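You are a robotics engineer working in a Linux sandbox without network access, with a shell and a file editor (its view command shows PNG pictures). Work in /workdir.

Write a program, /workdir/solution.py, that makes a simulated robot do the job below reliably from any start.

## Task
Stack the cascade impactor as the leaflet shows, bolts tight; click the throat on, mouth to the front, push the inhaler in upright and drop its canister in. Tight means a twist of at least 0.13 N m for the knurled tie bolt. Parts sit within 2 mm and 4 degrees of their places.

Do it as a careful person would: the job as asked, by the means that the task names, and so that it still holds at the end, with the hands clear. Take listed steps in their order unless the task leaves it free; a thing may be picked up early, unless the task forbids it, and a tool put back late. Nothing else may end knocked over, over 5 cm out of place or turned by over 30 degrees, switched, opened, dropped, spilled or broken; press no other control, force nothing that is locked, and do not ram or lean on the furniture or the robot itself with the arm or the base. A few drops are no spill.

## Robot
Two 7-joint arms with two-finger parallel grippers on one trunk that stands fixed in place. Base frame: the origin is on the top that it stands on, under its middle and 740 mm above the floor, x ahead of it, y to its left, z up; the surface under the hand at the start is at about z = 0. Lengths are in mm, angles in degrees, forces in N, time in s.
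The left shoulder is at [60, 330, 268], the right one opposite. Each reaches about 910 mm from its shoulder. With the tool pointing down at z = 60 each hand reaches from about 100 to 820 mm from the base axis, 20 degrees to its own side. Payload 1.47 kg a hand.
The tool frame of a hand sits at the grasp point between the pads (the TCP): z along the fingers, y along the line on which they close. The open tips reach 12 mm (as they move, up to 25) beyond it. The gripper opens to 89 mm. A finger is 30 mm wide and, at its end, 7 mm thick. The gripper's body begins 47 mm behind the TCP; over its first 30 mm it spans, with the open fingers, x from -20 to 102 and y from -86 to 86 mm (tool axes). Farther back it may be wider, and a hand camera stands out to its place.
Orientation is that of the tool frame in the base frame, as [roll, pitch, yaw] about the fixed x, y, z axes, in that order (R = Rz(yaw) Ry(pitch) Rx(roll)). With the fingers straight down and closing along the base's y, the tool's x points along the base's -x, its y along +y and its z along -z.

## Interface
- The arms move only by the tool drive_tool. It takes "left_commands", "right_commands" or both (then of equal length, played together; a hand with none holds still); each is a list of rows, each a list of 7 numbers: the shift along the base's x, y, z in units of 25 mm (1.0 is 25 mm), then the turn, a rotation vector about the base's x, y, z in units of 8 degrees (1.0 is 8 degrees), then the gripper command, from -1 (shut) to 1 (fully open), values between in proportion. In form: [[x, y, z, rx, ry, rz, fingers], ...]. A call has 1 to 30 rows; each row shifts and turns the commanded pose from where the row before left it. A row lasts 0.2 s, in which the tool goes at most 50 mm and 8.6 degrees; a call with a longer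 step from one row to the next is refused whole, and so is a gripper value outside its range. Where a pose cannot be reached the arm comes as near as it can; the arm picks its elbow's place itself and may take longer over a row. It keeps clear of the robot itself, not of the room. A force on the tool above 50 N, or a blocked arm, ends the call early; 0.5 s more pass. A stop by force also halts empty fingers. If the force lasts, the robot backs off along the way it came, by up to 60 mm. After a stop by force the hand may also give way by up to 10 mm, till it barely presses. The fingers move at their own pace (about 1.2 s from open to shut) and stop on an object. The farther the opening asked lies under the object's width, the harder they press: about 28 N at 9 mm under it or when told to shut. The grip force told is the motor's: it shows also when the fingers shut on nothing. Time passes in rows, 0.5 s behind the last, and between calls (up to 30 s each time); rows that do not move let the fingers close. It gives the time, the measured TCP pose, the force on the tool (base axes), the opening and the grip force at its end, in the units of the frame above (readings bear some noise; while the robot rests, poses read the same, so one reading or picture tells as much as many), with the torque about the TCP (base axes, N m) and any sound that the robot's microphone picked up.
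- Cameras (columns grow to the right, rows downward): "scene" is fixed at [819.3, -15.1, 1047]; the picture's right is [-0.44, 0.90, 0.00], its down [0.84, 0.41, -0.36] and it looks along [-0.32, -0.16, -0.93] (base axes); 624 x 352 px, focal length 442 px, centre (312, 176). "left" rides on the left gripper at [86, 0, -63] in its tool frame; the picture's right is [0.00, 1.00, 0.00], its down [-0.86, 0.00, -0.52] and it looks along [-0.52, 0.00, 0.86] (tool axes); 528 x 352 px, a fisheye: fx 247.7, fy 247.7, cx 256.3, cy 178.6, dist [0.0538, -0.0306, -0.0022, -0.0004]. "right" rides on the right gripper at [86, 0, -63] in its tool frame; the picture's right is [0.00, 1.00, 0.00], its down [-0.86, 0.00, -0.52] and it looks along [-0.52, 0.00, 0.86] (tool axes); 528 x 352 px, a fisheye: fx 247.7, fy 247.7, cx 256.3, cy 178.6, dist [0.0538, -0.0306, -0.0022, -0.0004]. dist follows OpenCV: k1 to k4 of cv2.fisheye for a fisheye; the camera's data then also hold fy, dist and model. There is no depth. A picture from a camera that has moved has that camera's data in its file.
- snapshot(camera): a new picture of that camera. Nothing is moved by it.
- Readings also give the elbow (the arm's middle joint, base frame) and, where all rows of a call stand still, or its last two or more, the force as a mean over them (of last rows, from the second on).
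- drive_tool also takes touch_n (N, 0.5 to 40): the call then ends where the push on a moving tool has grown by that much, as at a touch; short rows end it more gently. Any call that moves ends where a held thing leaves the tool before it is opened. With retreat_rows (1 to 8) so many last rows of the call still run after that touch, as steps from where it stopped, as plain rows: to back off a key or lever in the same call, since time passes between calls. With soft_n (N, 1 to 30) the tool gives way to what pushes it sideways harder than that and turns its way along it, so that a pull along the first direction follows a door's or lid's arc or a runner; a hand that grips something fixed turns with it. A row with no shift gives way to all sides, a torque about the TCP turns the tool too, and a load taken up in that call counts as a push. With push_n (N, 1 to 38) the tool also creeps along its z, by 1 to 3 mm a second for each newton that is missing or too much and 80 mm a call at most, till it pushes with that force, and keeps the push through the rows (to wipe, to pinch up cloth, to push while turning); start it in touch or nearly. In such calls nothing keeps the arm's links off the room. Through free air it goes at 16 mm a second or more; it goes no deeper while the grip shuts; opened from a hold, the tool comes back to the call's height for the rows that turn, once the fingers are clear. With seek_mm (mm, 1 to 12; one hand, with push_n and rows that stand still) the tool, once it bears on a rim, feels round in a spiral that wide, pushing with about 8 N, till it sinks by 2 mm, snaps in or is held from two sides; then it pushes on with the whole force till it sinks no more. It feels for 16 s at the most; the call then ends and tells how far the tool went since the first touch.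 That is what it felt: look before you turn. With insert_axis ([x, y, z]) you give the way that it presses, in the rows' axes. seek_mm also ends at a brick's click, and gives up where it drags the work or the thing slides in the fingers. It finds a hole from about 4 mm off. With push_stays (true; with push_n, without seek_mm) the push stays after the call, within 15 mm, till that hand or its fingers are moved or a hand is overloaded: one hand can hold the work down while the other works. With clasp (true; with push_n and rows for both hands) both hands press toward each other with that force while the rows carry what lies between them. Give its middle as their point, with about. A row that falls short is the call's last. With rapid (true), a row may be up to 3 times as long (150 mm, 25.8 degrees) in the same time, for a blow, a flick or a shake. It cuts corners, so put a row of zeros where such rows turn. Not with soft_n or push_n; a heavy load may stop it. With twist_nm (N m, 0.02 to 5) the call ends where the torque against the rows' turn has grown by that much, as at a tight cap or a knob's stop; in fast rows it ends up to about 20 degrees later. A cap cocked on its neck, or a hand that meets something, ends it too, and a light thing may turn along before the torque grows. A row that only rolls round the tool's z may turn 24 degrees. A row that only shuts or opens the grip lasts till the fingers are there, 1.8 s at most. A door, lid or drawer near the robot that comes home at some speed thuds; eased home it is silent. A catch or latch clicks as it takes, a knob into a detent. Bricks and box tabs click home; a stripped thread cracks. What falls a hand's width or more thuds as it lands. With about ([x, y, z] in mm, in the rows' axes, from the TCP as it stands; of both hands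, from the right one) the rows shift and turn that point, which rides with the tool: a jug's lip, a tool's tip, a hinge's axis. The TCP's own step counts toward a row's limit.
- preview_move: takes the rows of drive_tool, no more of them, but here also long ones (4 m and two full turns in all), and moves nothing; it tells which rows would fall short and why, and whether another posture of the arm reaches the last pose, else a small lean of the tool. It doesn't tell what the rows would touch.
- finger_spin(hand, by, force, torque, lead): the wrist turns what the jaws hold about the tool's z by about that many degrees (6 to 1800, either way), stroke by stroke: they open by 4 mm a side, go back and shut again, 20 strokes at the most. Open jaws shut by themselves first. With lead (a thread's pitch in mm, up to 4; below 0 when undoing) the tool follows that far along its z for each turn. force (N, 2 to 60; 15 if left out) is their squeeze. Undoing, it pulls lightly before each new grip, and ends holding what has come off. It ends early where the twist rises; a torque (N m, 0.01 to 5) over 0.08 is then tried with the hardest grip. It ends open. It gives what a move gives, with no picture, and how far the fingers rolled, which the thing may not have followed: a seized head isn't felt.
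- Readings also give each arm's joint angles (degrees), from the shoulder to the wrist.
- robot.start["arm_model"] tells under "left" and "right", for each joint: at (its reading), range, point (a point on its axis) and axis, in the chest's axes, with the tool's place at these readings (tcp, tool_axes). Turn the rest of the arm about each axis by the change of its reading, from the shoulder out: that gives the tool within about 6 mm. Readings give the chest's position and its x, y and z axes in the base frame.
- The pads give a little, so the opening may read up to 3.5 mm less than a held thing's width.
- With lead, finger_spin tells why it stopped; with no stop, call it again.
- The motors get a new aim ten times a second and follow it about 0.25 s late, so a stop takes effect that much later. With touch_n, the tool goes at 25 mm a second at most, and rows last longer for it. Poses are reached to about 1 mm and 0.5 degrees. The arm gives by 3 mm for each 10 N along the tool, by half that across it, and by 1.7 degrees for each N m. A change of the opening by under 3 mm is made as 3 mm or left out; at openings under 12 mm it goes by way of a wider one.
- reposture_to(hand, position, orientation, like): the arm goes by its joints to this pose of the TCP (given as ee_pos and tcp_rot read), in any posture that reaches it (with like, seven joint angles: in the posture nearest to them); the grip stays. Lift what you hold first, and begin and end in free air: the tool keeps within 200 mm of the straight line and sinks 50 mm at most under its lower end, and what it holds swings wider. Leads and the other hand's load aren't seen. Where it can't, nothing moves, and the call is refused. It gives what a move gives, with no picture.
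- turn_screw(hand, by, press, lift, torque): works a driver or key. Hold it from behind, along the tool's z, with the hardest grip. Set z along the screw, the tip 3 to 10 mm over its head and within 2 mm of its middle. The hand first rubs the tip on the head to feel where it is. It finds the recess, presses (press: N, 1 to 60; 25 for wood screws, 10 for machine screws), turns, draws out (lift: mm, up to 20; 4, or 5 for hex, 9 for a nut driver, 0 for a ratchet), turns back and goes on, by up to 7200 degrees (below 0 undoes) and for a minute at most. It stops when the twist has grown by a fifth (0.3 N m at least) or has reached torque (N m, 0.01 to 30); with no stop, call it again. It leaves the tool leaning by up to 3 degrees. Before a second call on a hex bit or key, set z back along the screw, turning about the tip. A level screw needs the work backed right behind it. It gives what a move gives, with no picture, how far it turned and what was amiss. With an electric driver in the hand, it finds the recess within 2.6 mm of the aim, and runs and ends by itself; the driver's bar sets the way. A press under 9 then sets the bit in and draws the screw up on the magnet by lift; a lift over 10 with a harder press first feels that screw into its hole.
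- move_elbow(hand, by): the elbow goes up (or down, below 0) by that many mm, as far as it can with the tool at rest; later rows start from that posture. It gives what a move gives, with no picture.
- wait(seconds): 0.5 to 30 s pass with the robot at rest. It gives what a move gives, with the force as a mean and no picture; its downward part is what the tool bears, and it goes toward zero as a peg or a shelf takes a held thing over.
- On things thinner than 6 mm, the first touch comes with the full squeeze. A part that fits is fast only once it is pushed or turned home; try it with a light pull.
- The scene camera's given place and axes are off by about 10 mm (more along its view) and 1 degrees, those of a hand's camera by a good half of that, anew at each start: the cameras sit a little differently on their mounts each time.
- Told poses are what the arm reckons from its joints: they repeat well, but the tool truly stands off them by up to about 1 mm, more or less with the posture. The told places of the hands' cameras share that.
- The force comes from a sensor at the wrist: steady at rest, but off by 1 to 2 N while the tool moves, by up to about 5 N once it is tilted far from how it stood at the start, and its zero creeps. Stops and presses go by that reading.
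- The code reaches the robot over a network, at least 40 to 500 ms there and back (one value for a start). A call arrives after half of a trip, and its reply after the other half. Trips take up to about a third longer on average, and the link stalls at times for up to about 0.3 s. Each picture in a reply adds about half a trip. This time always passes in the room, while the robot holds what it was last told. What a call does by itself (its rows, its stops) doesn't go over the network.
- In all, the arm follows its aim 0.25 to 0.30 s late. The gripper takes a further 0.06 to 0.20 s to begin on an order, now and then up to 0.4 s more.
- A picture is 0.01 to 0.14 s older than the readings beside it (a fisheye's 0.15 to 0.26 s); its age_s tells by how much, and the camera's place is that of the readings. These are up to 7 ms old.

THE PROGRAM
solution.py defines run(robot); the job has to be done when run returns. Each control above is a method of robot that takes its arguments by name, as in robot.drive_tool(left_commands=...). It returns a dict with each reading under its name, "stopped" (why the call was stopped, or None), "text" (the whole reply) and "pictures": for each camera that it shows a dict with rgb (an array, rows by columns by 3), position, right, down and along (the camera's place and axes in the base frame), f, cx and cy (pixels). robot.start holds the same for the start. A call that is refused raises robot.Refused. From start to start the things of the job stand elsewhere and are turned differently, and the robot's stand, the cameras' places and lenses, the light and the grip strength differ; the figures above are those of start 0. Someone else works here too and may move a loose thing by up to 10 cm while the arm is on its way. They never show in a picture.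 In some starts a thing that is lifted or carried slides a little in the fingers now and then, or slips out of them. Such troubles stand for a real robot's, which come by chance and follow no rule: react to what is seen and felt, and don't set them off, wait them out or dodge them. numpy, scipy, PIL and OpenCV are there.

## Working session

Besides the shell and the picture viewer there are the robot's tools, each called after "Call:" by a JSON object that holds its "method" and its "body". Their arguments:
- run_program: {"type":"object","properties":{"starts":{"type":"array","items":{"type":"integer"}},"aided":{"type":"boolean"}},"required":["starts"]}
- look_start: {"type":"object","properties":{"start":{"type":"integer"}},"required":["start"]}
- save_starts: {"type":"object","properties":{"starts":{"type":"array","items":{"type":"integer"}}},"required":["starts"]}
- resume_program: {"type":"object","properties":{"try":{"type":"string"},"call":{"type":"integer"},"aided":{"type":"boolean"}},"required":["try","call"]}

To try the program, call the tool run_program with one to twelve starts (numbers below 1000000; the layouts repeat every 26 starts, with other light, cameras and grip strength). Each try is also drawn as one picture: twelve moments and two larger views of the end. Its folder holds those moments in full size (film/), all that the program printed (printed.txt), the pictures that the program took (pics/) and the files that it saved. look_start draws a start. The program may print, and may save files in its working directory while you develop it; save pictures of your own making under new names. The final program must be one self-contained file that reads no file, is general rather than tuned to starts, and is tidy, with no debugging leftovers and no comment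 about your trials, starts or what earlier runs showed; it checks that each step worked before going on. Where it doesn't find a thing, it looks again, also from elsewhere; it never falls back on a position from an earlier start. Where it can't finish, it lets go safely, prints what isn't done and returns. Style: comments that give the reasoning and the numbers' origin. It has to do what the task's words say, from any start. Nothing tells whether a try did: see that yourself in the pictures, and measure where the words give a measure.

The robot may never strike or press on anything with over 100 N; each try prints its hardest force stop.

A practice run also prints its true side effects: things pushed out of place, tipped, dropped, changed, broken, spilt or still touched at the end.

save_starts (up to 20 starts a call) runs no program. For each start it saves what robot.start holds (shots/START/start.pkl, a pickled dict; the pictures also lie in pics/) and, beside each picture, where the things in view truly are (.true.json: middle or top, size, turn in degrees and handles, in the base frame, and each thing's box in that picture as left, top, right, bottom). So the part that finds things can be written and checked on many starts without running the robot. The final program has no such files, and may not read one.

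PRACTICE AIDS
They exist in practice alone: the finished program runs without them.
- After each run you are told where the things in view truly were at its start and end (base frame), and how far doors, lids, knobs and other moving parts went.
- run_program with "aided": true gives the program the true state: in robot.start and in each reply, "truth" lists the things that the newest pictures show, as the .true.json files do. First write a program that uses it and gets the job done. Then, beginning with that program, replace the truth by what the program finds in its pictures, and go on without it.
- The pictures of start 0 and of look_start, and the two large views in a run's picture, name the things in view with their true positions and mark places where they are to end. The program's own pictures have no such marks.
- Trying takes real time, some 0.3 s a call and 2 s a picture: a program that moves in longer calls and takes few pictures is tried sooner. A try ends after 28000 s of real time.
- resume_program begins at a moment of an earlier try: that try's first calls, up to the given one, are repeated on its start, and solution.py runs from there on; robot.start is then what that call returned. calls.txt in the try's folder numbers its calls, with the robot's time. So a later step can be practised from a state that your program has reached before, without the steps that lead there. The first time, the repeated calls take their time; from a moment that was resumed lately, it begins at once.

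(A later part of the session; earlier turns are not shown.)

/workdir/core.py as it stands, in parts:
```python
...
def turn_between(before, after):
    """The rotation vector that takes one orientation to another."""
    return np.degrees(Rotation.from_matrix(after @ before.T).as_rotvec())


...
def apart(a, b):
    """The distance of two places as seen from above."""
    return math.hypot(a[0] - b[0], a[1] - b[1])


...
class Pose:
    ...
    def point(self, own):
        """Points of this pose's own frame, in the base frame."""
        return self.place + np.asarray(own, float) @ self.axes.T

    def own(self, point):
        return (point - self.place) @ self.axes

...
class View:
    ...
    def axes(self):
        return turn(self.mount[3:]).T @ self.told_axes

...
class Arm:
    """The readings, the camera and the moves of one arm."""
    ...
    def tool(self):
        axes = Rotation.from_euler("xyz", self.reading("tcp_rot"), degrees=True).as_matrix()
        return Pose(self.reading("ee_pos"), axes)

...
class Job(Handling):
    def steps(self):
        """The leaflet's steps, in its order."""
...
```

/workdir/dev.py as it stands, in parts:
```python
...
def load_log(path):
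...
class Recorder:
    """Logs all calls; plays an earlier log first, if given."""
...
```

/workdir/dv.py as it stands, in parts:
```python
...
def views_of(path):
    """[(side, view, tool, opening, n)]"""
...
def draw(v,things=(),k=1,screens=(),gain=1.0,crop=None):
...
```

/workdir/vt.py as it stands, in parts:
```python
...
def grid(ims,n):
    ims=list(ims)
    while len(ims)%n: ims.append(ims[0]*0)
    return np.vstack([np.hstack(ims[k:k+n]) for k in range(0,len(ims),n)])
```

Call:
{"method": "run_program", "body": {"starts": [0,6,2,11]}}

```text
start 0: the program ran to its end; ended at 151 s after 92 calls; force stops 0; side effects: none; picture: runs/019_start0/film.png
truly, at the start (base frame, mm): impactor base middle [529.0, -98.0, 26.0], turned 75.0 degrees; black filter cassette middle [624.0, 190.0, 14.0], turned 95.0 degrees; purple impactor stage middle [448.0, -441.0, 19.0], turned 95.0 degrees; collection cup middle [629.0, 122.0, 14.0], turned 95.0 degrees; blue impactor stage middle [535.0, -433.0, 19.0], turned 95.0 degrees; collection cup middle [635.0, 55.0, 14.0], turned 95.0 degrees; green impactor stage middle [440.0, -355.0, 19.0], turned 95.0 degrees; collection cup middle [606.0, -256.0, 14.0], turned 95.0 degrees; yellow impactor stage middle [520.0, -262.0, 19.0], turned 95.0 degrees; collection cup middle [614.0, -340.0, 14.0], turned 95.0 degrees; orange impactor stage middle [433.0, -270.0, 19.0], turned 95.0 degrees; collection cup middle [621.0, -425.0, 14.0], turned 95.0 degrees; red impactor stage middle [527.0, -348.0, 19.0], turned 95.0 degrees; inlet cone middle [459.0, 77.0, 26.0], turned 95.0 degrees; test inhaler middle [557.0, 61.0, 36.0], turned 95.0 degrees; test canister middle [553.0, 158.0, 36.0], turned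 95.0 degrees
truly, at the end (base frame, mm): impactor base middle [529.0, -98.0, 26.0], turned 75.0 degrees; black filter cassette middle [623.0, 190.0, 14.0], turned 94.0 degrees; purple impactor stage middle [448.0, -441.0, 19.0], turned 95.0 degrees; collection cup middle [629.0, 122.0, 14.0], turned 95.0 degrees; blue impactor stage middle [535.0, -433.0, 19.0], turned 95.0 degrees; collection cup middle [635.0, 55.0, 14.0], turned 95.0 degrees; green impactor stage middle [440.0, -355.0, 19.0], turned 95.0 degrees; collection cup middle [606.0, -256.0, 14.0], turned 95.0 degrees; yellow impactor stage middle [520.0, -262.0, 19.0], turned 95.0 degrees; collection cup middle [614.0, -340.0, 14.0], turned 95.0 degrees; orange impactor stage middle [433.0, -270.0, 19.0], turned 95.0 degrees; collection cup middle [621.0, -425.0, 14.0], turned 95.0 degrees; red impactor stage middle [527.0, -348.0, 19.0], turned 95.0 degrees; inlet cone middle [459.0, 77.0, 26.0], turned 95.0 degrees; test inhaler middle [557.0, 61.0, 36.0], turned 95.0 degrees; test canister middle [553.0, 158.0, 36.0], turned 95.0 degrees
Stopped: the filter could not be gripped.
Not done: put the filter under the purple stage; stack the purple stage; put the cup under the blue stage; stack the blue stage; put the cup under the green stage; stack the green stage; put the cup under the yellow stage; stack the yellow stage; put the cup under the orange stage; stack the orange stage; put the cup under the red stage; stack the red stage; put the cone on; put the bolts in; tighten the bolts; click the throat on; push the inhaler in; drop the canister in
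calls 92 clock 150.6 real 137 cpu 15

start 6: the program ran to its end; ended at 307 s after 235 calls; force stops 0; side effects: none; picture: runs/019_start6/film.png
truly, at the start (base frame, mm): impactor base middle [361.0, -99.0, 26.0], turned 138.0 degrees; black filter cassette middle [242.0, 154.0, 14.0], turned 135.0 degrees; purple impactor stage middle [550.0, -414.0, 19.0], turned 132.0 degrees; collection cup middle [290.0, 106.0, 14.0], turned 135.0 degrees; blue impactor stage middle [615.0, -356.0, 19.0], turned 132.0 degrees; collection cup middle [338.0, 58.0, 14.0], turned 135.0 degrees; green impactor stage middle [492.0, -350.0, 19.0], turned 132.0 degrees; collection cup middle [564.0, -171.0, 14.0], turned 132.0 degrees; yellow impactor stage middle [499.0, -228.0, 19.0], turned 132.0 degrees; collection cup middle [621.0, -234.0, 14.0], turned 132.0 degrees; orange impactor stage middle [435.0, -287.0, 19.0], turned 132.0 degrees; collection cup middle [678.0, -297.0, 14.0], turned 132.0 degrees; red impactor stage middle [557.0, -292.0, 19.0], turned 132.0 degrees; inlet cone middle [190.0, -39.0, 26.0], turned 135.0 degrees; test inhaler middle [274.0, 13.0, 36.0], turned 135.0 degrees; test canister middle [209.0, 84.0, 36.0], turned 135.0 degrees
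truly, at the end (base frame, mm): impactor base middle [361.0, -99.0, 26.0], turned 138.0 degrees; black filter cassette middle [368.0, -90.0, 26.0], turned 122.0 degrees; purple impactor stage middle [369.0, -90.0, 31.0], turned 135.0 degrees; collection cup middle [290.0, 106.0, 14.0], turned 135.0 degrees; blue impactor stage middle [369.0, -90.0, 49.0], turned 119.0 degrees; collection cup middle [338.0, 58.0, 14.0], turned 135.0 degrees; green impactor stage middle [493.0, -348.0, 19.0], turned 132.0 degrees; collection cup middle [564.0, -171.0, 14.0], turned 132.0 degrees; yellow impactor stage middle [499.0, -228.0, 19.0], turned 132.0 degrees; collection cup middle [369.0, -89.0, 62.0], turned 151.0 degrees; orange impactor stage middle [435.0, -287.0, 19.0], turned 132.0 degrees; red impactor stage middle [557.0, -292.0, 19.0], turned 132.0 degrees; inlet cone middle [190.0, -39.0, 26.0], turned 135.0 degrees; test inhaler middle [274.0, 13.0, 36.0], turned 135.0 degrees; test canister middle [209.0, 84.0, 36.0], turned 135.0 degrees; knurled tie bolt middle [65.0, 63.0, 68.0], turned 135.0 degrees
Stopped: the green stage could not be gripped.
Not done: stack the green stage; put the cup under the yellow stage; stack the yellow stage; put the cup under the orange stage; stack the orange stage; put the cup under the red stage; stack the red stage; put the cone on; put the bolts in; tighten the bolts; click the throat on; push the inhaler in; drop the canister in
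calls 235 clock 306.6 real 309 cpu 20

start 2: the program ran to its end; ended at 121 s after 89 calls; force stops 0; side effects: none; picture: runs/019_start2/film.png
truly, at the start (base frame, mm): impactor base middle [504.0, -92.0, 26.0], turned 56.0 degrees; black filter cassette middle [616.0, 189.0, 14.0], turned 93.0 degrees; purple impactor stage middle [433.0, -428.0, 19.0], turned 87.0 degrees; collection cup middle [620.0, 121.0, 14.0], turned 93.0 degrees; blue impactor stage middle [520.0, -433.0, 19.0], turned 87.0 degrees; collection cup middle [623.0, 53.0, 14.0], turned 93.0 degrees; green impactor stage middle [438.0, -342.0, 19.0], turned 87.0 degrees; collection cup middle [617.0, -267.0, 14.0], turned 87.0 degrees; yellow impactor stage middle [530.0, -261.0, 19.0], turned 87.0 degrees; collection cup middle [612.0, -352.0, 14.0], turned 87.0 degrees; orange impactor stage middle [443.0, -256.0, 19.0], turned 87.0 degrees; collection cup middle [607.0, -437.0, 14.0], turned 87.0 degrees; red impactor stage middle [525.0, -347.0, 19.0], turned 87.0 degrees; inlet cone middle [449.0, 80.0, 26.0], turned 93.0 degrees; test inhaler middle [546.0, 62.0, 36.0], turned 93.0 degrees; test canister middle [545.0, 159.0, 36.0], turned 93.0 degrees
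truly, at the end (base frame, mm): impactor base middle [504.0, -92.0, 26.0], turned 56.0 degrees; black filter cassette middle [614.0, 183.0, 14.0], turned 89.0 degrees; purple impactor stage middle [433.0, -428.0, 19.0], turned 87.0 degrees; collection cup middle [620.0, 121.0, 14.0], turned 93.0 degrees; blue impactor stage middle [520.0, -433.0, 19.0], turned 87.0 degrees; collection cup middle [623.0, 53.0, 14.0], turned 93.0 degrees; green impactor stage middle [438.0, -342.0, 19.0], turned 87.0 degrees; collection cup middle [617.0, -267.0, 14.0], turned 87.0 degrees; yellow impactor stage middle [530.0, -261.0, 19.0], turned 87.0 degrees; collection cup middle [612.0, -352.0, 14.0], turned 87.0 degrees; orange impactor stage middle [443.0, -256.0, 19.0], turned 87.0 degrees; collection cup middle [607.0, -437.0, 14.0], turned 87.0 degrees; red impactor stage middle [525.0, -347.0, 19.0], turned 87.0 degrees; inlet cone middle [449.0, 80.0, 26.0], turned 93.0 degrees; test inhaler middle [546.0, 62.0, 36.0], turned 93.0 degrees; test canister middle [545.0, 159.0, 36.0], turned 93.0 degrees
Stopped: the filter could not be gripped.
Not done: put the filter under the purple stage; stack the purple stage; put the cup under the blue stage; stack the blue stage; put the cup under the green stage; stack the green stage; put the cup under the yellow stage; stack the yellow stage; put the cup under the orange stage; stack the orange stage; put the cup under the red stage; stack the red stage; put the cone on; put the bolts in; tighten the bolts; click the throat on; push the inhaler in; drop the canister in
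calls 89 clock 121.0 real 125 cpu 15

start 11: the program ran to its end; ended at 115 s after 59 calls; force stops 0; side effects: wj filter is still touched; picture: runs/019_start11/film.png
truly, at the start (base frame, mm): impactor base middle [380.0, -105.0, 26.0], turned 149.0 degrees; black filter cassette middle [244.0, 155.0, 14.0], turned 134.0 degrees; purple impactor stage middle [552.0, -425.0, 19.0], turned 139.0 degrees; collection cup middle [292.0, 106.0, 14.0], turned 134.0 degrees; blue impactor stage middle [609.0, -360.0, 19.0], turned 139.0 degrees; collection cup middle [339.0, 57.0, 14.0], turned 134.0 degrees; green impactor stage middle [487.0, -368.0, 19.0], turned 139.0 degrees; collection cup middle [538.0, -181.0, 14.0], turned 139.0 degrees; yellow impactor stage middle [479.0, -246.0, 19.0], turned 139.0 degrees; collection cup middle [601.0, -237.0, 14.0], turned 139.0 degrees; orange impactor stage middle [422.0, -312.0, 19.0], turned 139.0 degrees; collection cup middle [665.0, -293.0, 14.0], turned 139.0 degrees; red impactor stage middle [544.0, -303.0, 19.0], turned 139.0 degrees; inlet cone middle [189.0, -37.0, 26.0], turned 134.0 degrees; test inhaler middle [275.0, 13.0, 36.0], turned 134.0 degrees; test canister middle [210.0, 86.0, 36.0], turned 134.0 degrees
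truly, at the end (base frame, mm): impactor base middle [380.0, -105.0, 26.0], turned 149.0 degrees; black filter cassette middle [386.0, -96.0, 66.0], turned 133.0 degrees; purple impactor stage middle [552.0, -425.0, 19.0], turned 139.0 degrees; collection cup middle [292.0, 106.0, 14.0], turned 134.0 degrees; blue impactor stage middle [609.0, -360.0, 19.0], turned 139.0 degrees; collection cup middle [339.0, 57.0, 14.0], turned 134.0 degrees; green impactor stage middle [487.0, -368.0, 19.0], turned 139.0 degrees; collection cup middle [538.0, -181.0, 14.0], turned 139.0 degrees; yellow impactor stage middle [479.0, -246.0, 19.0], turned 139.0 degrees; collection cup middle [601.0, -237.0, 14.0], turned 139.0 degrees; orange impactor stage middle [422.0, -312.0, 19.0], turned 139.0 degrees; collection cup middle [665.0, -293.0, 14.0], turned 139.0 degrees; red impactor stage middle [544.0, -303.0, 19.0], turned 139.0 degrees; inlet cone middle [189.0, -37.0, 26.0], turned 134.0 degrees; test inhaler middle [275.0, 13.0, 36.0], turned 134.0 degrees; test canister middle [210.0, 86.0, 36.0], turned 134.0 degrees
Stopped: the filter does not go home.
Not done: put the filter under the purple stage; stack the purple stage; put the cup under the blue stage; stack the blue stage; put the cup under the green stage; stack the green stage; put the cup under the yellow stage; stack the yellow stage; put the cup under the orange stage; stack the orange stage; put the cup under the red stage; stack the red stage; put the cone on; put the bolts in; tighten the bolts; click the throat on; push the inhaler in; drop the canister in
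calls 59 clock 114.7 real 115 cpu 15
```

```bash
cd /workdir && for s in 0 2 11; do echo == $s; grep -v located runs/019_start$s/trace.txt | cut -c1-200; done; echo == 6; grep -v located runs/019_start6/trace.txt | cut -c1-170 | head -90
```

```text
== 0
[0 0] STEP find the parts
[0 0] plates [0.76 0.74 1.02]
[12 24] calibrated left [-4.89  5.3   1.84 -0.11 -0.58 -0.03] [0.8 0.8 0.8 0.8 0.8 0.8 0.8] [ 539.19 -100.26    0.  ] -15.09
[25 56] calibrated right [  5.01  -0.95 -10.51   0.31   0.48   0.37] [0.85 0.85 0.85 0.85 0.85 0.85 0.85] [ 539.93 -100.75    0.  ] -15.36
[25 56] STEP put the filter under the purple stage
[25 56] plan filter left (0, 165, np.float64(8.31554449021636e-09), np.float64(0.008546089779339041)) 315 79.10
[30 76]    confirm [-0.84  0.53  0.  ] 0.00 0.91 True
[34 81]    gripped 36.10 28.10 [-0.73  0.08  0.7 ]
[35 81]    confirm [-0.71 -0.11  0.  ] 0.00 0.98 False
[37 85] plan filter left (0, 165, np.float64(8.435002581080872e-09), np.float64(0.008546089779339041)) 315 79.10
[41 88]    confirm [0.42 0.   0.  ] 0.00 0.93 True
[45 94]    gripped 36.10 27.80 [ 0.06 -0.21  0.7 ]
[46 94]    confirm [-0.8  -0.04  0.  ] 0.00 0.90 False
[48 98] plan filter left (0, 165, np.float64(8.026974412082764e-09), np.float64(0.008546089779339041)) 315 79.10
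[52 101]    confirm [ 0.9  -0.42  0.  ] 0.00 0.93 True
[57 109]    gripped 36.10 27.20 [-0.64 -0.45  0.1 ]
[58 109]    confirm [-1.05 -0.36  0.  ] 0.00 0.93 False
[60 113] plan filter left (0, 165, np.float64(5.861454587354133e-09), np.float64(0.008546089779339041)) 315 79.10
[64 116]    confirm [0.63 0.16 0.  ] 0.00 1.00 True
[67 121]    gripped 36.10 27.80 [0.98 0.05 0.1 ]
[68 121]    confirm [-0.52  0.25  0.  ] 0.00 0.93 False
[70 125] plan filter left (0, 165, np.float64(6.944715310405026e-09), np.float64(0.008546089779339041)) 315 79.10
[74 128]    confirm [0.76 0.07 0.  ] 0.00 0.98 True
[78 134]    gripped 36.10 28.20 [-0.27  0.74  0.3 ]
[79 134]    confirm [-1.17  0.81  0.  ] 0.00 0.85 False
[81 138] plan filter left (0, 165, np.float64(9.238875569908935e-09), np.float64(0.008546089779339041)) 315 79.10
[85 141]    confirm [0.38 0.11 0.  ] 0.00 0.93 True
[89 147]    gripped 36.10 28.10 [ 0.32 -0.08 -0.3 ]
[90 147]    confirm [-0.78  0.02  0.  ] 0.00 0.90 False
== 2
[0 0] STEP find the parts
[0 0] plates [0.75 0.74 1.03]
[12 21] calibrated left [ 4.58 -4.26  0.82 -0.42 -0.68 -0.12] [0.71 0.72 0.71 0.72 0.71 0.71 0.71] [513.4  -99.14   0.  ] -34.36
[25 46] calibrated right [  1.8   -0.31 -10.01  -0.37  -0.18  -0.37] [0.68 0.67 0.68 0.68 0.67 0.68 0.68] [513.63 -98.71   0.  ] -34.06
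[25 46] STEP put the filter under the purple stage
[25 46] plan filter left (0, 165, np.float64(2.9650376899849434e-09), np.float64(0.0449886803721979)) 315 79.10
[30 65]    confirm [-1.72 -1.41  0.  ] 0.00 0.87 True
[33 68]    gripped 35.70 27.90 [0.57 0.8  0.1 ]
[34 68]    confirm [-0.63 -1.01  0.  ] 0.00 0.87 False
[36 71] plan filter left (0, 165, np.float64(4.993212564811805e-10), np.float64(0.0449886803721979)) 315 79.10
[40 74]    confirm [0.23 0.34 0.  ] 0.00 0.89 True
[43 78]    gripped 35.70 26.80 [ 0.17  0.37 -0.2 ]
[44 78]    confirm [-0.91 -1.32  0.  ] 0.00 0.92 False
[46 81] plan filter left (0, 165, np.float64(1.906084105345225e-10), np.float64(0.0449886803721979)) 315 79.10
[50 83]    confirm [0.95 0.75 0.  ] 0.00 0.87 True
[55 89]    gripped 35.70 28.00 [ 0.43 -0.07  0.3 ]
[56 89]    confirm [-1.09 -1.56  0.  ] 0.00 0.95 False
[58 92] plan filter left (0, 165, np.float64(7.811583879685876e-11), np.float64(0.0449886803721979)) 315 79.10
[62 94]    confirm [0.13 0.16 0.  ] 0.00 0.74 True
[66 98]    gripped 35.70 28.10 [ 0.49 -0.67  0.3 ]
[67 98]    confirm [-1.4  -1.88  0.  ] 0.00 0.92 False
[69 101] plan filter left (0, 165, np.float64(1.8510889290116003e-12), np.float64(0.0449886803721979)) 315 79.10
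[73 104]    confirm [1.7 0.6 0. ] 0.00 0.80 True
[76 108]    gripped 35.70 26.80 [ 0.4  -0.69  0.5 ]
[77 108]    confirm [-1.63 -1.98  0.  ] 0.00 0.92 False
[79 111] plan filter left (0, 165, np.float64(8.389761251721767e-19), np.float64(0.04498868037219801)) 315 79.10
[83 114]    confirm [0.15 0.24 0.  ] 0.00 0.80 True
[86 118]    gripped 35.70 28.10 [0.37 0.15 1.2 ]
[87 118]    confirm [-0.22 -1.64  0.  ] 0.00 0.95 False
== 11
[0 0] STEP find the parts
[0 0] plates [0.75 0.65 0.83]
[13 25] calibrated left [-2.82  1.81 -7.6  -0.61  0.72  0.16] [0.77 0.77 0.77 0.77 0.77 0.77 0.77] [385.97 -95.2    0.  ] 59.13
[26 54] calibrated right [-0.36 -1.87 -1.93 -0.03 -0.26 -0.08] [0.76 0.76 0.76 0.76 0.76 0.76 0.76] [385.39 -95.13   0.  ] 59.31
[26 54] STEP put the filter under the purple stage
[26 54] plan filter left (0, 135, np.float64(4.762819255610224e-08), np.float64(1.5310531612650786e-05)) 300 79.10
[31 76]    confirm [ 0.07 -0.25  0.  ] 0.00 0.91 True
[34 81]    gripped 35.90 27.80 [-0.07  0.68  0.1 ]
[35 81]    confirm [0.3  1.15 0.  ] 0.00 0.95 True
[35 81]    grip [-0.34 -0.7   0.1 ]
[39 87]    load [-0.04  0.88  0.  ] [-0.  0.  0.] 0.88 free [-1.27  0.81  2.51] 0.56 0.98
[39 87]    stack [385.93 -95.47] 59.00 0.71
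[43 93]    stop stopped in row 6 (left hand): the force on the tool changed by as much as was asked; the commanded pose now lies on the row's line, as far along as the tool got None 35.90
[43 93]    felt [ 0.22 -0.01  2.3 ] [-0.7  0.5  0. ]
[45 94]    load [ 0.09 -0.35  0.  ] [ 0. -0.  0.] 0.95 free [-0.48 -0.33  0.48] -1.86 0.95
[45 94]    stack [386.11 -95.75] 58.98 0.70
[47 98]    stop stopped in row 7 (left hand): the force on the tool changed by as much as was asked; the commanded pose now lies on the row's line, as far along as the tool got None 35.90
[47 98]    felt [-0.11  0.35  2.5 ] [-0.4  0.4  0.2]
[49 100]    load [ 0.03 -0.39 -0.  ] [-0.  0.  0.] 0.98 free [-0.41 -0.32  0.31] -1.13 0.98
[49 100]    stack [386.37 -95.35] 58.94 0.71
[53 106]    stop stopped in row 7 (left hand): the force on the tool changed by as much as was asked; the commanded pose now lies on the row's line, as far along as the tool got None 35.90
[53 106]    felt [0.01 0.36 2.  ] [ 0.2  0.1 -0.1]
[55 108]    load [-0.06 -0.14 -0.  ] [-0. -0. -0.] 0.88 free [-1.38 -0.06  2.55] 0.40 0.98
[55 108]    stack [386.07 -95.37] 58.90 0.74
[58 113]    stop stopped in row 6 (left hand): the force on the tool changed by as much as was asked; the commanded pose now lies on the row's line, as far along as the tool got None 35.90
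[58 113]    felt [-0.5   0.29  2.7 ] [-0.1  0.3  0.2]
== 6
[0 0] STEP find the parts
[0 0] plates [0.74 0.56 0.8 ]
[12 20] calibrated left [ 2.13 -3.58 -4.72 -0.25 -0.26  0.53] [0.83 0.82 0.82 0.83 0.82 0.83 0.82] [368.39 -90.39   0.  ] 47.33
[25 47] calibrated right [  2.5   -2.71 -11.46  -0.65  -0.33   0.26] [0.8  0.79 0.79 0.79 0.79 0.79 0.79] [367.9 -89.5   0. ] 47.61
[25 47] search bolt [203.61  58.92   0.  ]
[33 70] STEP put the filter under the purple stage
[33 70] plan filter left (0, 135, np.float64(1.0840850233716136e-08), np.float64(1.2411318782538796e-06)) 300 79.10
[36 76]    confirm [-0.2  -0.26  0.  ] 0.00 0.96 True
[41 82]    gripped 36.00 28.40 [-0.08 -0.18 -0.3 ]
[42 82]    confirm [0.28 0.68 0.  ] 0.00 0.88 True
[42 82]    grip [-0.2  -0.86 -0.3 ]
[46 86]    load [0.11 0.13 0.  ] [0. 0. 0.] 0.85 free [-2.11  0.48  2.64] 0.44 0.91
[46 86]    stack [368.66 -89.63] 47.63 0.86
[50 92]    stop stopped in row 8 (left hand): the force on the tool changed by as much as was asked; the commanded pose now lies on the row's line, as far along as the to
[50 92]    felt [ 0.18 -0.11 -0.2 ] [-0.3  0.1  0.7]
[53 94]    stack [368.76 -89.24] 47.61 0.80
[53 94]    fitting filter [-0.06 -0.27 19.8 ] [ -0.13   0.07 -59.91] 0.80
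[53 94] STEP stack the purple stage
[53 94] plan purple stage right (0, 165, np.float64(5.111986320774924e-06), np.float64(0.04381404815252628)) 315 79.10
[58 104]    confirm [0.2  1.03 0.  ] 0.00 0.83 True
[61 109]    gripped 54.00 27.50 [-0.19 -0.87  0.34]
[62 109]    confirm [-0.25 -0.52  0.  ] 0.00 0.91 True
[62 109]    grip [-0.14 -0.47  0.33]
[66 115]    load [0.07 0.44 0.  ] [ 0. -0.  0.] 0.87 free [ 0.53  0.47 -1.18] -0.83 0.90
[66 115]    stack [368.77 -90.82] 47.67 0.82
[69 120]    stop stopped in row 8 (right hand): the force on the tool changed by as much as was asked; the commanded pose now lies on the row's line, as far along as the 
[69 120]    felt [0.13 0.21 0.  ] [ 0.1 -0.3  0.6]
[72 122]    stack [368.49 -90.21] 47.50 0.81
[72 122]    fitting purple stage [ 0.01 -0.77 20.  ] [  0.    0.  -45.2] 0.90
[72 122] STEP put the cup under the blue stage
[72 122] plan cup right (0, 180, np.float64(6.942664795489819e-07), np.float64(0.04389014351830219)) 300 75
[75 127]    confirm [-0.36  0.01  0.  ] 0.00 0.98 True
[79 133]    gripped 36.00 26.90 [ 0.13 -0.75 -1.1 ]
[80 133]    confirm [-1.14 -0.09  0.  ] 0.00 0.95 True
[80 133]    grip [-1.27 -0.68 -1.1 ]
[84 139]    load [-0.36  0.06 -0.  ] [0. 0. 0.] 0.82 free [-2.42 -0.01  2.93] -0.33 0.93
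[84 139]    stack [368.91 -90.48] 47.63 0.86
[86 142]    stop stopped in row 7 (right hand): the force on the tool changed by as much as was asked; the commanded pose now lies on the row's line, as far along as the 
[86 142]    felt [0.3  0.01 1.21] [ 0.1  0.  -0.3]
[89 144]    stack [368.79 -90.13] 47.54 0.81
[89 144]    fitting cup [ 1.19 -1.65 39.21] [  0.23  -0.01 -59.94] 0.97
[89 144] plan cup right (0, 180, np.float64(0.042715043764181115), np.float64(0.04369065023724927)) 300 75
[91 146]    confirm [-0.08 -0.17  0.  ] -12.40 0.94 True
[94 151]    gripped 35.60 27.00 [ 0.14 -0.15  0.29]
[95 151]    confirm [0.51 0.22 0.  ] -12.40 0.96 True
[95 151]    grip [ 0.28 -0.44  0.29]
[99 154]    load [0.14 0.11 0.  ] [-0.  0.  0.] 0.70 free [-0.39  0.11  0.36] 2.84 0.90
[99 154]    stack [369.48 -90.74] 47.78 0.75
[103 159]    stop stopped in row 7 (right hand): the force on the tool changed by as much as was asked; the commanded pose now lies on the row's line, as far along as the
[103 159]    felt [-0.78  0.29  1.41] [ 0.  -0.5  0.8]
[106 161]    stack [369.03 -90.16] 47.56 0.85
[106 161]    fitting cup [-0.52 -0.37 39.41] [  0.04  -0.14 -60.06] 0.91
[106 161] STEP stack the blue stage
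[106 161] plan blue stage right (0, 180, np.float64(3.213267998700458e-07), np.float64(0.04352955787791069)) 300 75
[109 165]    confirm [-0.34  0.36  0.  ] 0.00 0.85 True
[111 168]    stop stopped in row 6 (right hand): the force on the tool changed by as much as was asked; the commanded pose now lies on the row's line, as far along as the
[112 170] plan blue stage right (0, 180, np.float64(3.042565103485664e-07), np.float64(0.04352955787791069)) 300 75
[116 172]    confirm [ 4.27 -1.25  0.  ] 0.00 0.10 False
[116 172] search blue stage [ 619.04 -356.29    8.  ]
[123 184] plan blue stage right (0, 180, np.float64(3.7023699609930747e-09), np.float64(0.043529557877910886)) 300 75
[126 188]    confirm [ 0.46 -0.32  0.  ] 0.00 0.84 True
[131 195]    gripped 53.60 27.30 [ 0.37 -0.56  0.04]
[132 195]    confirm [ 0.13 -0.14  0.  ] 0.00 0.94 True
[132 195]    grip [-0.23 -0.51  0.03]
[136 201]    load [-0.08  0.29  0.  ] [-0.  0.  0.] 0.89 free [ 0.13  0.3  -0.99] -1.05 0.91
[136 201]    stack [368.94 -90.38] 47.60 0.84
[138 204]    stop stopped in row 8 (right hand): the force on the tool changed by as much as was asked; the commanded pose now lies on the row's line, as far along as the
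[138 204]    felt [0.51 0.51 0.3 ] [ 0.1 -0.2  0.4]
[141 206]    stack [368.46 -90.37] 47.66 0.72
[141 206]    fitting blue stage [ 0.95  0.38 38.3 ] [ -0.09   0.05 -59.96] 0.89
[141 206] STEP put the cup under the green stage
[141 206] plan cup right (0, 195, np.float64(4.75838861609771e-06), np.float64(4.872518643254934e-06)) 330 78.00
[143 209]    confirm [-0.51  0.64  0.  ] 0.00 0.98 True
[148 215]    gripped 35.60 28.50 [0.66 0.21 0.  ]
[149 215]    confirm [-0.67  0.39  0.  ] 0.00 1.00 True
[149 215]    grip [-1.45 -0.73 -0.01]
[152 219]    load [0.38 0.2  0.  ] [ 0. -0.  0.] 0.89 free [-2.62  0.07  4.03] -0.31 0.95
[152 219]    stack [368.66 -89.44] 47.86 0.84
[156 224]    stop stopped in row 8 (right hand): the force on the tool changed by as much as was asked; the commanded pose now lies on the row's line, as far along as the
[156 224]    felt [ 0.65 -0.08  0.2 ] [ 0.2 -0.4  0.7]
[159 226]    stack [367.91 -89.04] 47.78 0.81
[159 226]    fitting cup [ 1.5  -1.43 56.2 ] [  0.2    0.   -30.08] 0.82
[159 226] plan cup right (0, 195, np.float64(4.809061702212587e-06), np.float64(5.20688523507116e-06)) 330 79.10
[161 228]    confirm [-0.64  0.05  0.  ] 17.70 0.91 True
[164 232]    gripped 35.60 27.80 [-0.09  0.13 -0.4 ]
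[165 232]    confirm [-0.56  0.82  0.  ] 17.70 0.73 True
[165 232]    grip [-0.07 -0.58 -0.39]
[168 234]    load [ 0.02  0.23 -0.  ] [-0. -0. -0.] 0.89 free [-2.58  0.08  3.47] 0.13 0.93
[168 234]    stack [368.6  -89.19] 47.74 0.81
[171 238]    stop stopped in row 8 (right hand): the force on the tool changed by as much as was asked; the commanded pose now lies on the row's line, as far along as the
```

```bash
cd /workdir && cat > rp.py <<'E'
# replay a run offline, drawing what is fitted at chosen calls:  rp.py RUN n1,n2 [k]
exec(open('dv.py').read())
run_dir=sys.argv[1]; want=[int(x) for x in sys.argv[2].split(',')]; K=float(sys.argv[3]) if len(sys.argv)>3 else 2
marks=len(sys.argv)<=4
REC=Recorder(None,load_log(f'runs/{run_dir}/log.pkl'),None)
_t=trace
def trace(*a): pass
J=Job(REC); ims=[]; pend=[]
_look=Arm.look
def flush():
    for v,arm,n in pend:
        things=[t for t in J.things() if t is not None and apart(t.place,v.tool.place)<130]
        im=draw(v,things if marks else (),K,screens=things,crop=(v.tool.point([0,0,30]),528,400))
        cv2.putText(im,str(n),(5,20),0,.7,(255,255,255),2); ims.append(im)
    pend.clear()
_drive=Arm.drive
def drive(self,*a,**k):
    flush(); return _drive(self,*a,**k)
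def look(self):
    flush(); v=_look(self)
    if REC.n in want: pend.append((v,self,REC.n))
    return v
Arm.look=look; Arm.drive=drive
try:
    for name,step in J.steps():
        step()
        if REC.n>max(want): break
except (EndOfLog,Trouble) as e: print('end',REC.n,e)
flush()
cv2.imwrite('v/a.png',vt.grid(ims,min(3,len(ims))))
E
python3 rp.py 019_start11 35,39,45,49,55,12 2.5 nomarks
```

```text
end 59 the filter does not go home
```

View /workdir/v/a.png

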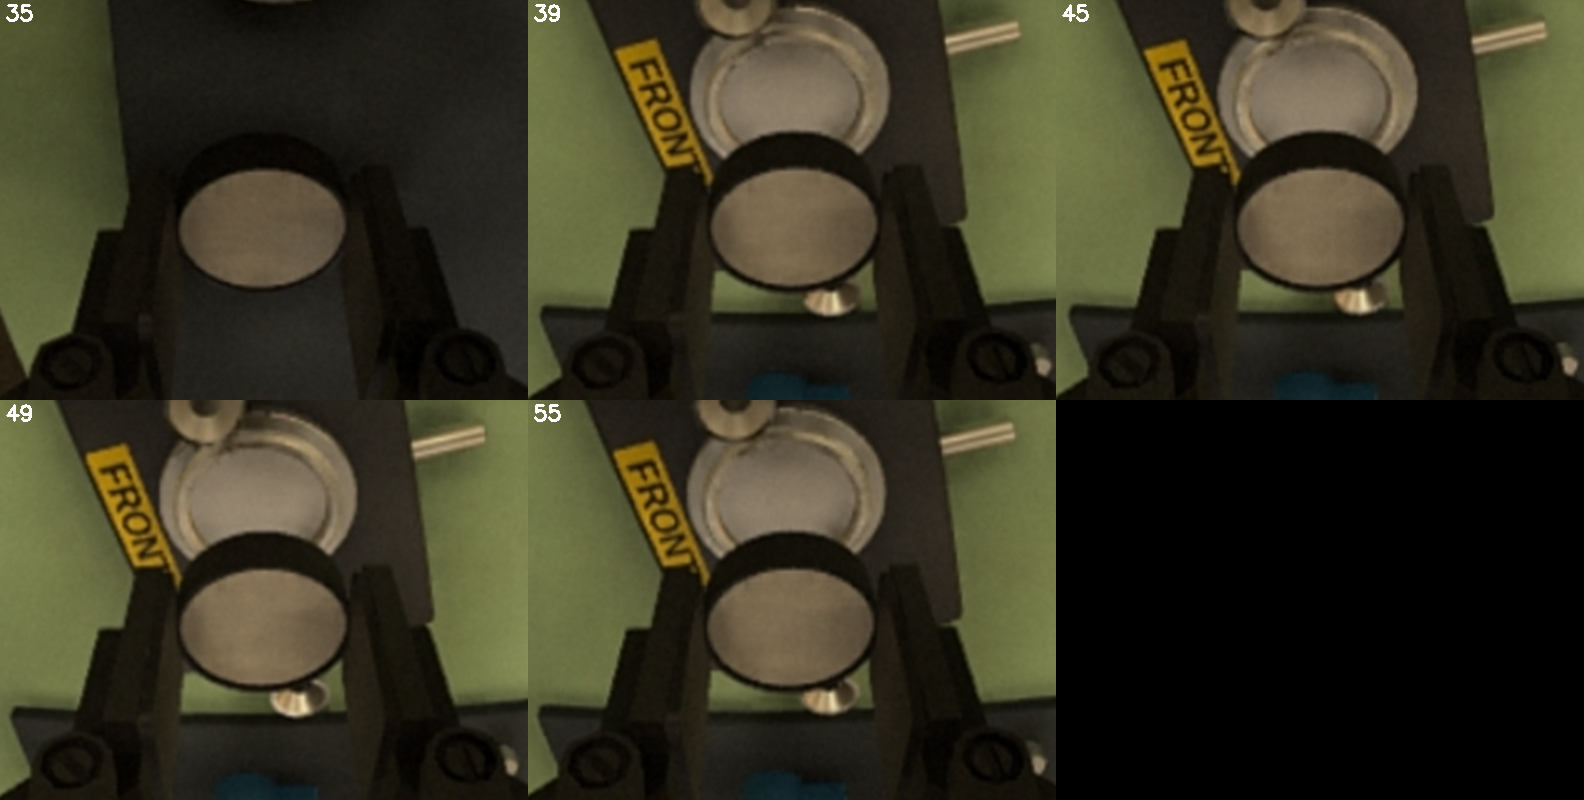

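```bash
cd /workdir && cat > t13.py <<'E'
exec(open('dv.py').read())
for run in ('019_start11','019_start6','019_start2'):
    st,V=views_of(f'runs/{run}/log.pkl')
    for side in ('left','right'):
        W=[v for v in V if v.side==side]
        P=np.array([v.tool.own(v.told_eye) for v in W]); 
        R=np.array([turn_between(W[0].tool.axes.T@W[0].told_axes.T, v.tool.axes.T@v.told_axes.T) for v in W])
        print(run,side,len(W),P.mean(0),P.std(0),R.std(0))
L=load_log('runs/019_start11/log.pkl')
for n in range(31,59):
    name,a,r=L[n]
    if name=='drive_tool':
        c=np.array(a['left_commands']); print(n,len(c),(c[:,:3].sum(0)*25),'->',np.array(r['left_ee_pos']),np.array(r['left_tcp_rot']),np.array(r['left_force']),np.array(r['left_ft_torque']))
    else: print(n,'pic',np.array(r['pictures']['left']['position']),r['pictures']['left'].get('age_s'))
E
python3 t13.py
```

```text
019_start11 left 11 [ 85.79  -0.08 -63.3 ] [0.36 0.44 0.29] [0.08 0.06 0.07]
019_start11 right 5 [ 86.19   0.23 -62.96] [0.28 0.19 0.23] [0.09 0.1  0.07]
019_start6 left 12 [ 85.91  -0.03 -63.25] [0.26 0.37 0.23] [0.04 0.07 0.05]
019_start6 right 46 [ 86.1   -0.08 -63.1 ] [0.25 0.23 0.22] [0.04 0.04 0.05]
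019_start2 left 17 [ 86.38   0.41 -63.2 ] [0.21 0.31 0.17] [0.07 0.07 0.03]
019_start2 right 5 [ 86.19   0.06 -63.24] [0.26 0.18 0.19] [0.15 0.11 0.05]
31 pic [305.7  95.5 162.2] 0.195
32 2 [ -0.43  -0.58 -45.9 ] -> [244.4 155.3  53.5] [180.    0.2 -45.1] [-0.1  0.4  0.3] [-0.06  0.    0.01]
33 4 [  0.07   0.22 -15.1 ] -> [244.3 156.2  38.4] [180.    0.1 -45.1] [ 0.6  0.4 -0.1] [-0.05  0.07  0.  ]
34 1 [0. 0. 0.] -> [244.4 156.2  38.5] [179.8  -0.5 -45. ] [-0.1 -0.1  0.7] [-0.05  0.03  0.  ]
35 pic [305.1  96.6 102.5] 0.168
36 3 [ 0.   0.  71.1] -> [244.2 156.5 109.5] [179.8  -0.4 -45. ] [0.2 0.3 0.2] [-0.04  0.04  0.01]
37 8 [ 140.82 -252.1     0.1 ] -> [385.  -96.6 109.3] [179.9  -0.2 -45.4] [ 0.  -0.1  0.1] [0.01 0.   0.01]
38 1 [  0.02   1.   -18.8 ] -> [385.5 -94.9  90.3] [179.8  -0.5 -45.9] [-0.1  0.3 -0.4] [-0.03 -0.02  0.  ]
39 pic [ 444.4 -156.1  154. ] 0.184
40 4 [  0.71  -0.45 -31.8 ] -> [386.7 -95.   58.3] [179.8  -0.5 -45.9] [0.  0.1 0.1] [-0.01  0.01  0.  ]
41 1 [-0.49 -0.35  0.2 ] -> [385.1 -95.8  58.3] [179.9  -0.5 -46. ] [ 0.   0.1 -0.1] [-0.02  0.01  0.01]
42 1 [1.11 0.45 0.2 ] -> [386.3 -95.   59.4] [179.8  -0.5 -45.9] [ 0.   0.2 -0.3] [-0.03  0.01  0.01]
43 8 [  0.    0.  -11.9] -> [386.3 -95.2  52.8] [179.9  -0.5 -46. ] [-0.7  0.5  0. ] [-0.04 -0.03  0.01]
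44 4 [-0.09 -0.15 37.7 ] -> [386.1 -95.2  90.9] [179.9  -0.5 -46. ] [ 0.   0.2 -0.2] [-0.03  0.   -0.01]
45 pic [ 445.5 -156.   154.9] 0.183
46 4 [ -0.02  -0.61 -32.4 ] -> [386.1 -95.4  58.7] [179.4  -0.8 -45.9] [0.  0.1 0.1] [-0.01  0.    0.  ]
47 8 [  0.    0.  -11.2] -> [385.8 -95.5  53. ] [179.4  -0.7 -46. ] [-0.4  0.4  0.2] [0.02 0.03 0.  ]
48 4 [ 0.28 -0.31 37.5 ] -> [386.5 -96.6  91.2] [179.9  -0.5 -46. ] [ 0.   0.3 -0.3] [-0.06  0.01  0.  ]
49 pic [ 446.1 -157.5  155.2] 0.173
50 4 [ -0.46   0.94 -32.7 ] -> [385.8 -95.5  57.8] [179.9  -0.5 -45.9] [-0.1  0.1 -0.2] [-0.01 -0.01  0.  ]
51 1 [ 0.24 -0.16  0.7 ] -> [386.9 -95.7  58.9] [179.8  -0.5 -46.4] [-0.2  0.3  0. ] [-0.04 -0.03  0.  ]
52 1 [-0.86  0.04 -0.4 ] -> [385.9 -95.2  57.8] [179.9  -0.5 -45.9] [-0.1  0.1 -0.1] [-0.01 -0.01  0.  ]
53 7 [  0.    0.  -10.3] -> [385.7 -95.5  52.5] [179.9  -0.5 -45.9] [ 0.2  0.1 -0.1] [-0.02  0.04 -0.01]
54 4 [ 0.34 -0.16 38.  ] -> [386.1 -95.7  91.1] [179.6  -0.3 -45.9] [ 0.2 -0.1 -0.3] [0.01 0.04 0.01]
55 pic [ 446.2 -156.5  154.6] 0.172
56 4 [ -0.42  -0.12 -32.6 ] -> [386.  -95.7  58.1] [179.9  -0.6 -46.5] [-0.1 -0.1  0. ] [ 0.03 -0.01  0.  ]
57 1 [-0.32 -0.12  0.4 ] -> [385.6 -95.8  58.8] [179.9  -0.6 -46. ] [0.2 0.2 0.3] [-0.04  0.03  0.  ]
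58 8 [  0.    0.  -11.3] -> [385.1 -96.1  53.2] [179.9  -0.6 -46. ] [-0.1  0.3  0.2] [0.   0.01 0.  ]
```

```bash
cd /workdir && cat > exp2.py <<'E'

def run(robot):
    global REC
    np.set_printoptions(precision=2, suppress=True, linewidth=170)
    def show(tag, r):
        print(tag, "%.1f" % r["clock"], np.array(r["left_ee_pos"]), np.array(r["left_tcp_rot"]), np.array(r["left_force"]), np.array(r["left_ft_torque"]), r["stopped"] and r["stopped"][:200])
    def drive(tag, rows, **o):
        r = robot.drive_tool(left_commands=[[x / 25, y / 25, z / 25, 0, 0, 0, -1] for x, y, z in rows], **o); show(tag, r); return r
    def cam():
        print("  cam", np.array(robot.snapshot(camera="left")["pictures"]["left"]["position"]))
    show("start", robot.start)
    drive("up", [[0, 0, 10]] * 2); cam(); show("wait", robot.wait(seconds=0.5)); cam(); show("wait", robot.wait(seconds=0.5)); cam()
    drive("down", [[0, 0, -10]] * 2); cam(); show("wait", robot.wait(seconds=0.5)); cam(); drive("still", [[0, 0, 0]]); cam()
    for i in range(4): drive("x+.4", [[0.4, 0, 0]])
    for i in range(4): drive("x-.4", [[-0.4, 0, 0]])
    drive("touch", [[0, 0, -1.5]] * 8, touch_n=4); show("wait", robot.wait(seconds=0.5))
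    drive("push3", [[0, 0, 0]] * 8, push_n=3)
    r = drive("seek", [[0, 0, 0]] * 3, push_n=8, seek_mm=3); print(r["text"][:900])
    show("wait", robot.wait(seconds=0.5))
    drive("up", [[0, 0, 8]]); drive("side", [[1.5, 1.5, 0]])
    drive("touch", [[0, 0, -1.5]] * 8, touch_n=4)
    drive("push3", [[0, 0, 0]] * 8, push_n=3)
    r = drive("seek", [[0, 0, 0]] * 3, push_n=8, seek_mm=3); print(r["text"][:500])
    drive("up", [[0, 0, 8]]); 
    drive("touch", [[0, 0, -1.5]] * 8, touch_n=4)
    r = drive("seek", [[0, 0, 0]] * 3, push_n=8, seek_mm=3); print(r["text"][:500])
E
cat core.py exp2.py > solution.py
```

```text
(no output)
```

Call:
{"method": "resume_program", "body": {"try": "019_start11", "call": 42}}

```text
start 11: the program ran to its end; ended at 149 s after 33 calls; force stops 0; side effects: wj filter is still touched; picture: runs/020_start11/film.png
truly, at the start (base frame, mm): impactor base middle [380.0, -105.0, 26.0], turned 149.0 degrees; black filter cassette middle [244.0, 155.0, 14.0], turned 134.0 degrees; purple impactor stage middle [552.0, -425.0, 19.0], turned 139.0 degrees; collection cup middle [292.0, 106.0, 14.0], turned 134.0 degrees; blue impactor stage middle [609.0, -360.0, 19.0], turned 139.0 degrees; collection cup middle [339.0, 57.0, 14.0], turned 134.0 degrees; green impactor stage middle [487.0, -368.0, 19.0], turned 139.0 degrees; collection cup middle [538.0, -181.0, 14.0], turned 139.0 degrees; yellow impactor stage middle [479.0, -246.0, 19.0], turned 139.0 degrees; collection cup middle [601.0, -237.0, 14.0], turned 139.0 degrees; orange impactor stage middle [422.0, -312.0, 19.0], turned 139.0 degrees; collection cup middle [665.0, -293.0, 14.0], turned 139.0 degrees; red impactor stage middle [544.0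, -303.0, 19.0], turned 139.0 degrees; inlet cone middle [189.0, -37.0, 26.0], turned 134.0 degrees; test inhaler middle [275.0, 13.0, 36.0], turned 134.0 degrees; test canister middle [210.0, 86.0, 36.0], turned 134.0 degrees
truly, at the end (base frame, mm): impactor base middle [379.0, -105.0, 26.0], turned 149.0 degrees; black filter cassette middle [384.0, -95.0, 26.0], turned 136.0 degrees; purple impactor stage middle [552.0, -425.0, 19.0], turned 139.0 degrees; collection cup middle [292.0, 106.0, 14.0], turned 134.0 degrees; blue impactor stage middle [609.0, -360.0, 19.0], turned 139.0 degrees; collection cup middle [339.0, 57.0, 14.0], turned 134.0 degrees; green impactor stage middle [487.0, -368.0, 19.0], turned 139.0 degrees; collection cup middle [538.0, -181.0, 14.0], turned 139.0 degrees; yellow impactor stage middle [479.0, -246.0, 19.0], turned 139.0 degrees; collection cup middle [601.0, -237.0, 14.0], turned 139.0 degrees; orange impactor stage middle [422.0, -312.0, 19.0], turned 139.0 degrees; collection cup middle [665.0, -293.0, 14.0], turned 139.0 degrees; red impactor stage middle [544.0, -303.0, 19.0], turned 139.0 degrees; inlet cone middle [189.0, -37.0, 26.0], turned 134.0 degrees; test inhaler middle [275.0, 13.0, 36.0], turned 134.0 degrees; test canister middle [210.0, 86.0, 36.0], turned 134.0 degrees
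: [-0.0, 0.0, 267.8]
chest axes: [[1.0, 0.0, 0.0], [0.0, 1.0, 0.0], [0.0, 0.0, 1.0]]
stopped in row 3 (left hand): 
wait 123.8 [384.3 -94.5  50.7] [179.5  -1.3 -45.2] [0.1 0.7 0.4] [-0.05  0.06  0.  ] None
up 125.0 [383.6 -94.4  58. ] [179.4  -1.3 -45.2] [ 0.   0.3 -0.2] [-0.04  0.02  0.01] None
side 126.1 [385.4 -93.4  59.1] [179.5  -1.3 -45.2] [ 0.1  0.3 -0.1] [-0.05  0.02 -0.01] None
touch 128.3 [384.9 -93.8  52.4] [179.4  -1.3 -45.2] [-0.8 -0.5 -0.4] [-0.04  0.05  0.01] stopped in row 7 (left hand): the force on the tool changed by as much as was asked; the commanded pose now lies on the row's line, as far along as the tool got
push3 130.8 [385.  -93.8  52. ] [179.3  -1.4 -45.2] [-1.4 -2.   0.5] [-0.07  0.04 -0.01] None
seek 138.6 [383.2 -93.4  50.4] [179.8  -2.7 -43.8] [-0.2  0.1  1. ] [-0.04  0.    0.  ] stopped in row 3 (left hand): it sank and bears again, or is held from two sides; the commanded pose is now the measured one
clock: 138.6
left_ee_pos: [383.2, -93.4, 50.4]
left_tcp_rot: [179.8, -2.7, -43.8]
left_force: [-0.2, 0.1, 1.0]
left_mean force: [-1.18, -0.54, 7.75]
left_ft_torque: [-0.04, 0.0, 0.0]
left_opening: 35.9
left_grip_force: 28.3
left_joint angles: [-87.5, -32.8, 137.7, 115.0, 32.7, 41.6, -13.3]
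left_elbow: [87.1, 136.9, 493.1]
right_ee_pos: [430.0, -429.5, 329.5]
right_tcp_rot: [179.9, 0.2, -83.4]
right_force: [-0.3, -0.1, -0.2]
right_mean force: [-0.33, 0.01, -0.05]
right_ft_torque: [0.02, -0.05, -0
up 139.6 [381.9 -93.9  57.6] [179.8  -2.7 -43.9] [ 0.   0.4 -0.2] [-0.06  0.01 -0.01] None
touch 141.8 [383.  -93.7  50.2] [179.8  -2.7 -43.9] [-0.1  0.3  0.7] [-0.04  0.04  0.  ] stopped in row 7 (left hand): the force on the tool changed by as much as was asked; the commanded pose now lies on the row's line, as far along as the tool got
seek 148.9 [382.2 -93.3  50.4] [179.5  -4.1 -43.3] [0.2 0.2 0.9] [ 0.    0.04 -0.01] stopped in row 3 (left hand): it sank and bears again, or is held from two sides; the commanded pose is now the measured one
clock: 148.9
left_ee_pos: [382.2, -93.3, 50.4]
left_tcp_rot: [179.5, -4.1, -43.3]
left_force: [0.2, 0.2, 0.9]
left_mean force: [-0.4, 0.75, 7.62]
left_ft_torque: [0.0, 0.04, -0.01]
left_opening: 35.9
left_grip_force: 28.0
left_joint angles: [-86.0, -32.5, 136.7, 116.3, 34.5, 39.7, -14.1]
left_elbow: [82.9, 138.2, 495.0]
right_ee_pos: [430.1, -429.6, 329.5]
right_tcp_rot: [179.9, 0.2, -83.5]
right_force: [-0.4, -0.3, 0.0]
right_mean force: [-0.25, -0.11, 0.02]
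right_ft_torque: [0.05, -0.05, 0.0]
```

```bash
cd /workdir && head -28 runs/020_start11/printed.txt | cut -c1-150
```

```text
start 90.7 [386.6 -94.9  59.3] [179.8  -0.5 -45.9] [ 0.   0.2 -0.3] [-0.03  0.01  0.01] None
up 92.0 [385.9 -94.9  78.7] [179.9  -0.5 -46. ] [ 0.2  0.2 -0.3] [-0.02  0.03  0.  ] None
  cam [ 445.8 -155.6  142.8]
wait 93.7 [386.1 -94.9  78.9] [179.9  -0.5 -46. ] [ 0.1  0.2 -0.5] [-0.02  0.02  0.01] None
  cam [ 445.8 -155.7  142.8]
wait 95.3 [386.1 -94.9  78.9] [179.9  -0.5 -45.9] [ 0.2  0.3 -0.5] [-0.04  0.02  0.  ] None
  cam [ 445.8 -155.7  142.8]
down 96.9 [386.1 -95.8  59.3] [179.8  -0.5 -46. ] [-0.1  0.2  0. ] [-0.03  0.    0.01] None
  cam [ 445.6 -156.4  123.2]
wait 98.6 [386.1 -95.6  59.3] [179.9  -0.5 -46. ] [-0.1  0.4 -0.2] [-0.06  0.    0.  ] None
  cam [ 445.6 -156.4  123.3]
still 100.0 [386.  -95.6  59.3] [179.9  -0.5 -46. ] [ 0.2  0.3 -0.2] [-0.05  0.04  0.  ] None
  cam [ 445.6 -156.4  123.3]
x+.4 101.5 [386.1 -95.6  59.3] [179.9  -0.5 -46. ] [-0.1  0.3 -0.1] [-0.05  0.    0.01] None
x+.4 102.5 [387.1 -95.7  59.3] [179.9  -0.5 -46. ] [ 0.   0.3 -0.1] [-0.04  0.01  0.  ] None
x+.4 103.5 [387.1 -95.7  59.3] [179.9  -0.5 -46. ] [0.1 0.5 0. ] [-0.07  0.01  0.  ] None
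x+.4 104.5 [388.4 -94.9  59.3] [179.8  -0.5 -45.9] [-0.1  0.2 -0.1] [-0.04 -0.02  0.01] None
x-.4 105.6 [387.3 -94.8  59. ] [179.9  -0.5 -46. ] [0.  0.2 0.1] [-0.03  0.    0.  ] None
x-.4 106.6 [387.3 -94.8  59. ] [179.9  -0.5 -46. ] [-0.1 -0.1 -0.1] [0.01 0.   0.  ] None
x-.4 107.6 [387.1 -95.7  59.3] [179.8  -0.5 -45.9] [-0.2 -0.1 -0.1] [ 0.   -0.02  0.  ] None
x-.4 108.5 [385.9 -95.5  58.8] [179.9  -0.5 -46. ] [ 0.   0.3 -0.1] [-0.04  0.02  0.  ] None
touch 110.5 [386.3 -95.2  53. ] [179.9  -0.5 -46. ] [-0.6  0.6  0.1] [-0.01  0.    0.  ] stopped in row 6 (left hand): the force on the tool changed b
wait 111.8 [386.4 -95.4  53.1] [179.9  -0.5 -46. ] [-0.3  0.4  0.1] [0.01 0.02 0.01] None
push3 114.2 [386.2 -95.3  52.9] [179.8  -0.5 -45.9] [-2.   2.2  4.2] [-0.01 -0.01  0.01] None
seek 122.6 [384.2 -94.4  50.7] [179.4  -1.2 -45.1] [-0.1  0.   1. ] [-0.03  0.07  0.01] stopped in row 3 (left hand): it sank and bears again, or is h
clock: 122.6
left_ee_pos: [384.2, -94.4, 50.7]
left_tcp_rot: [179.4, -1.2, -45.1]
```

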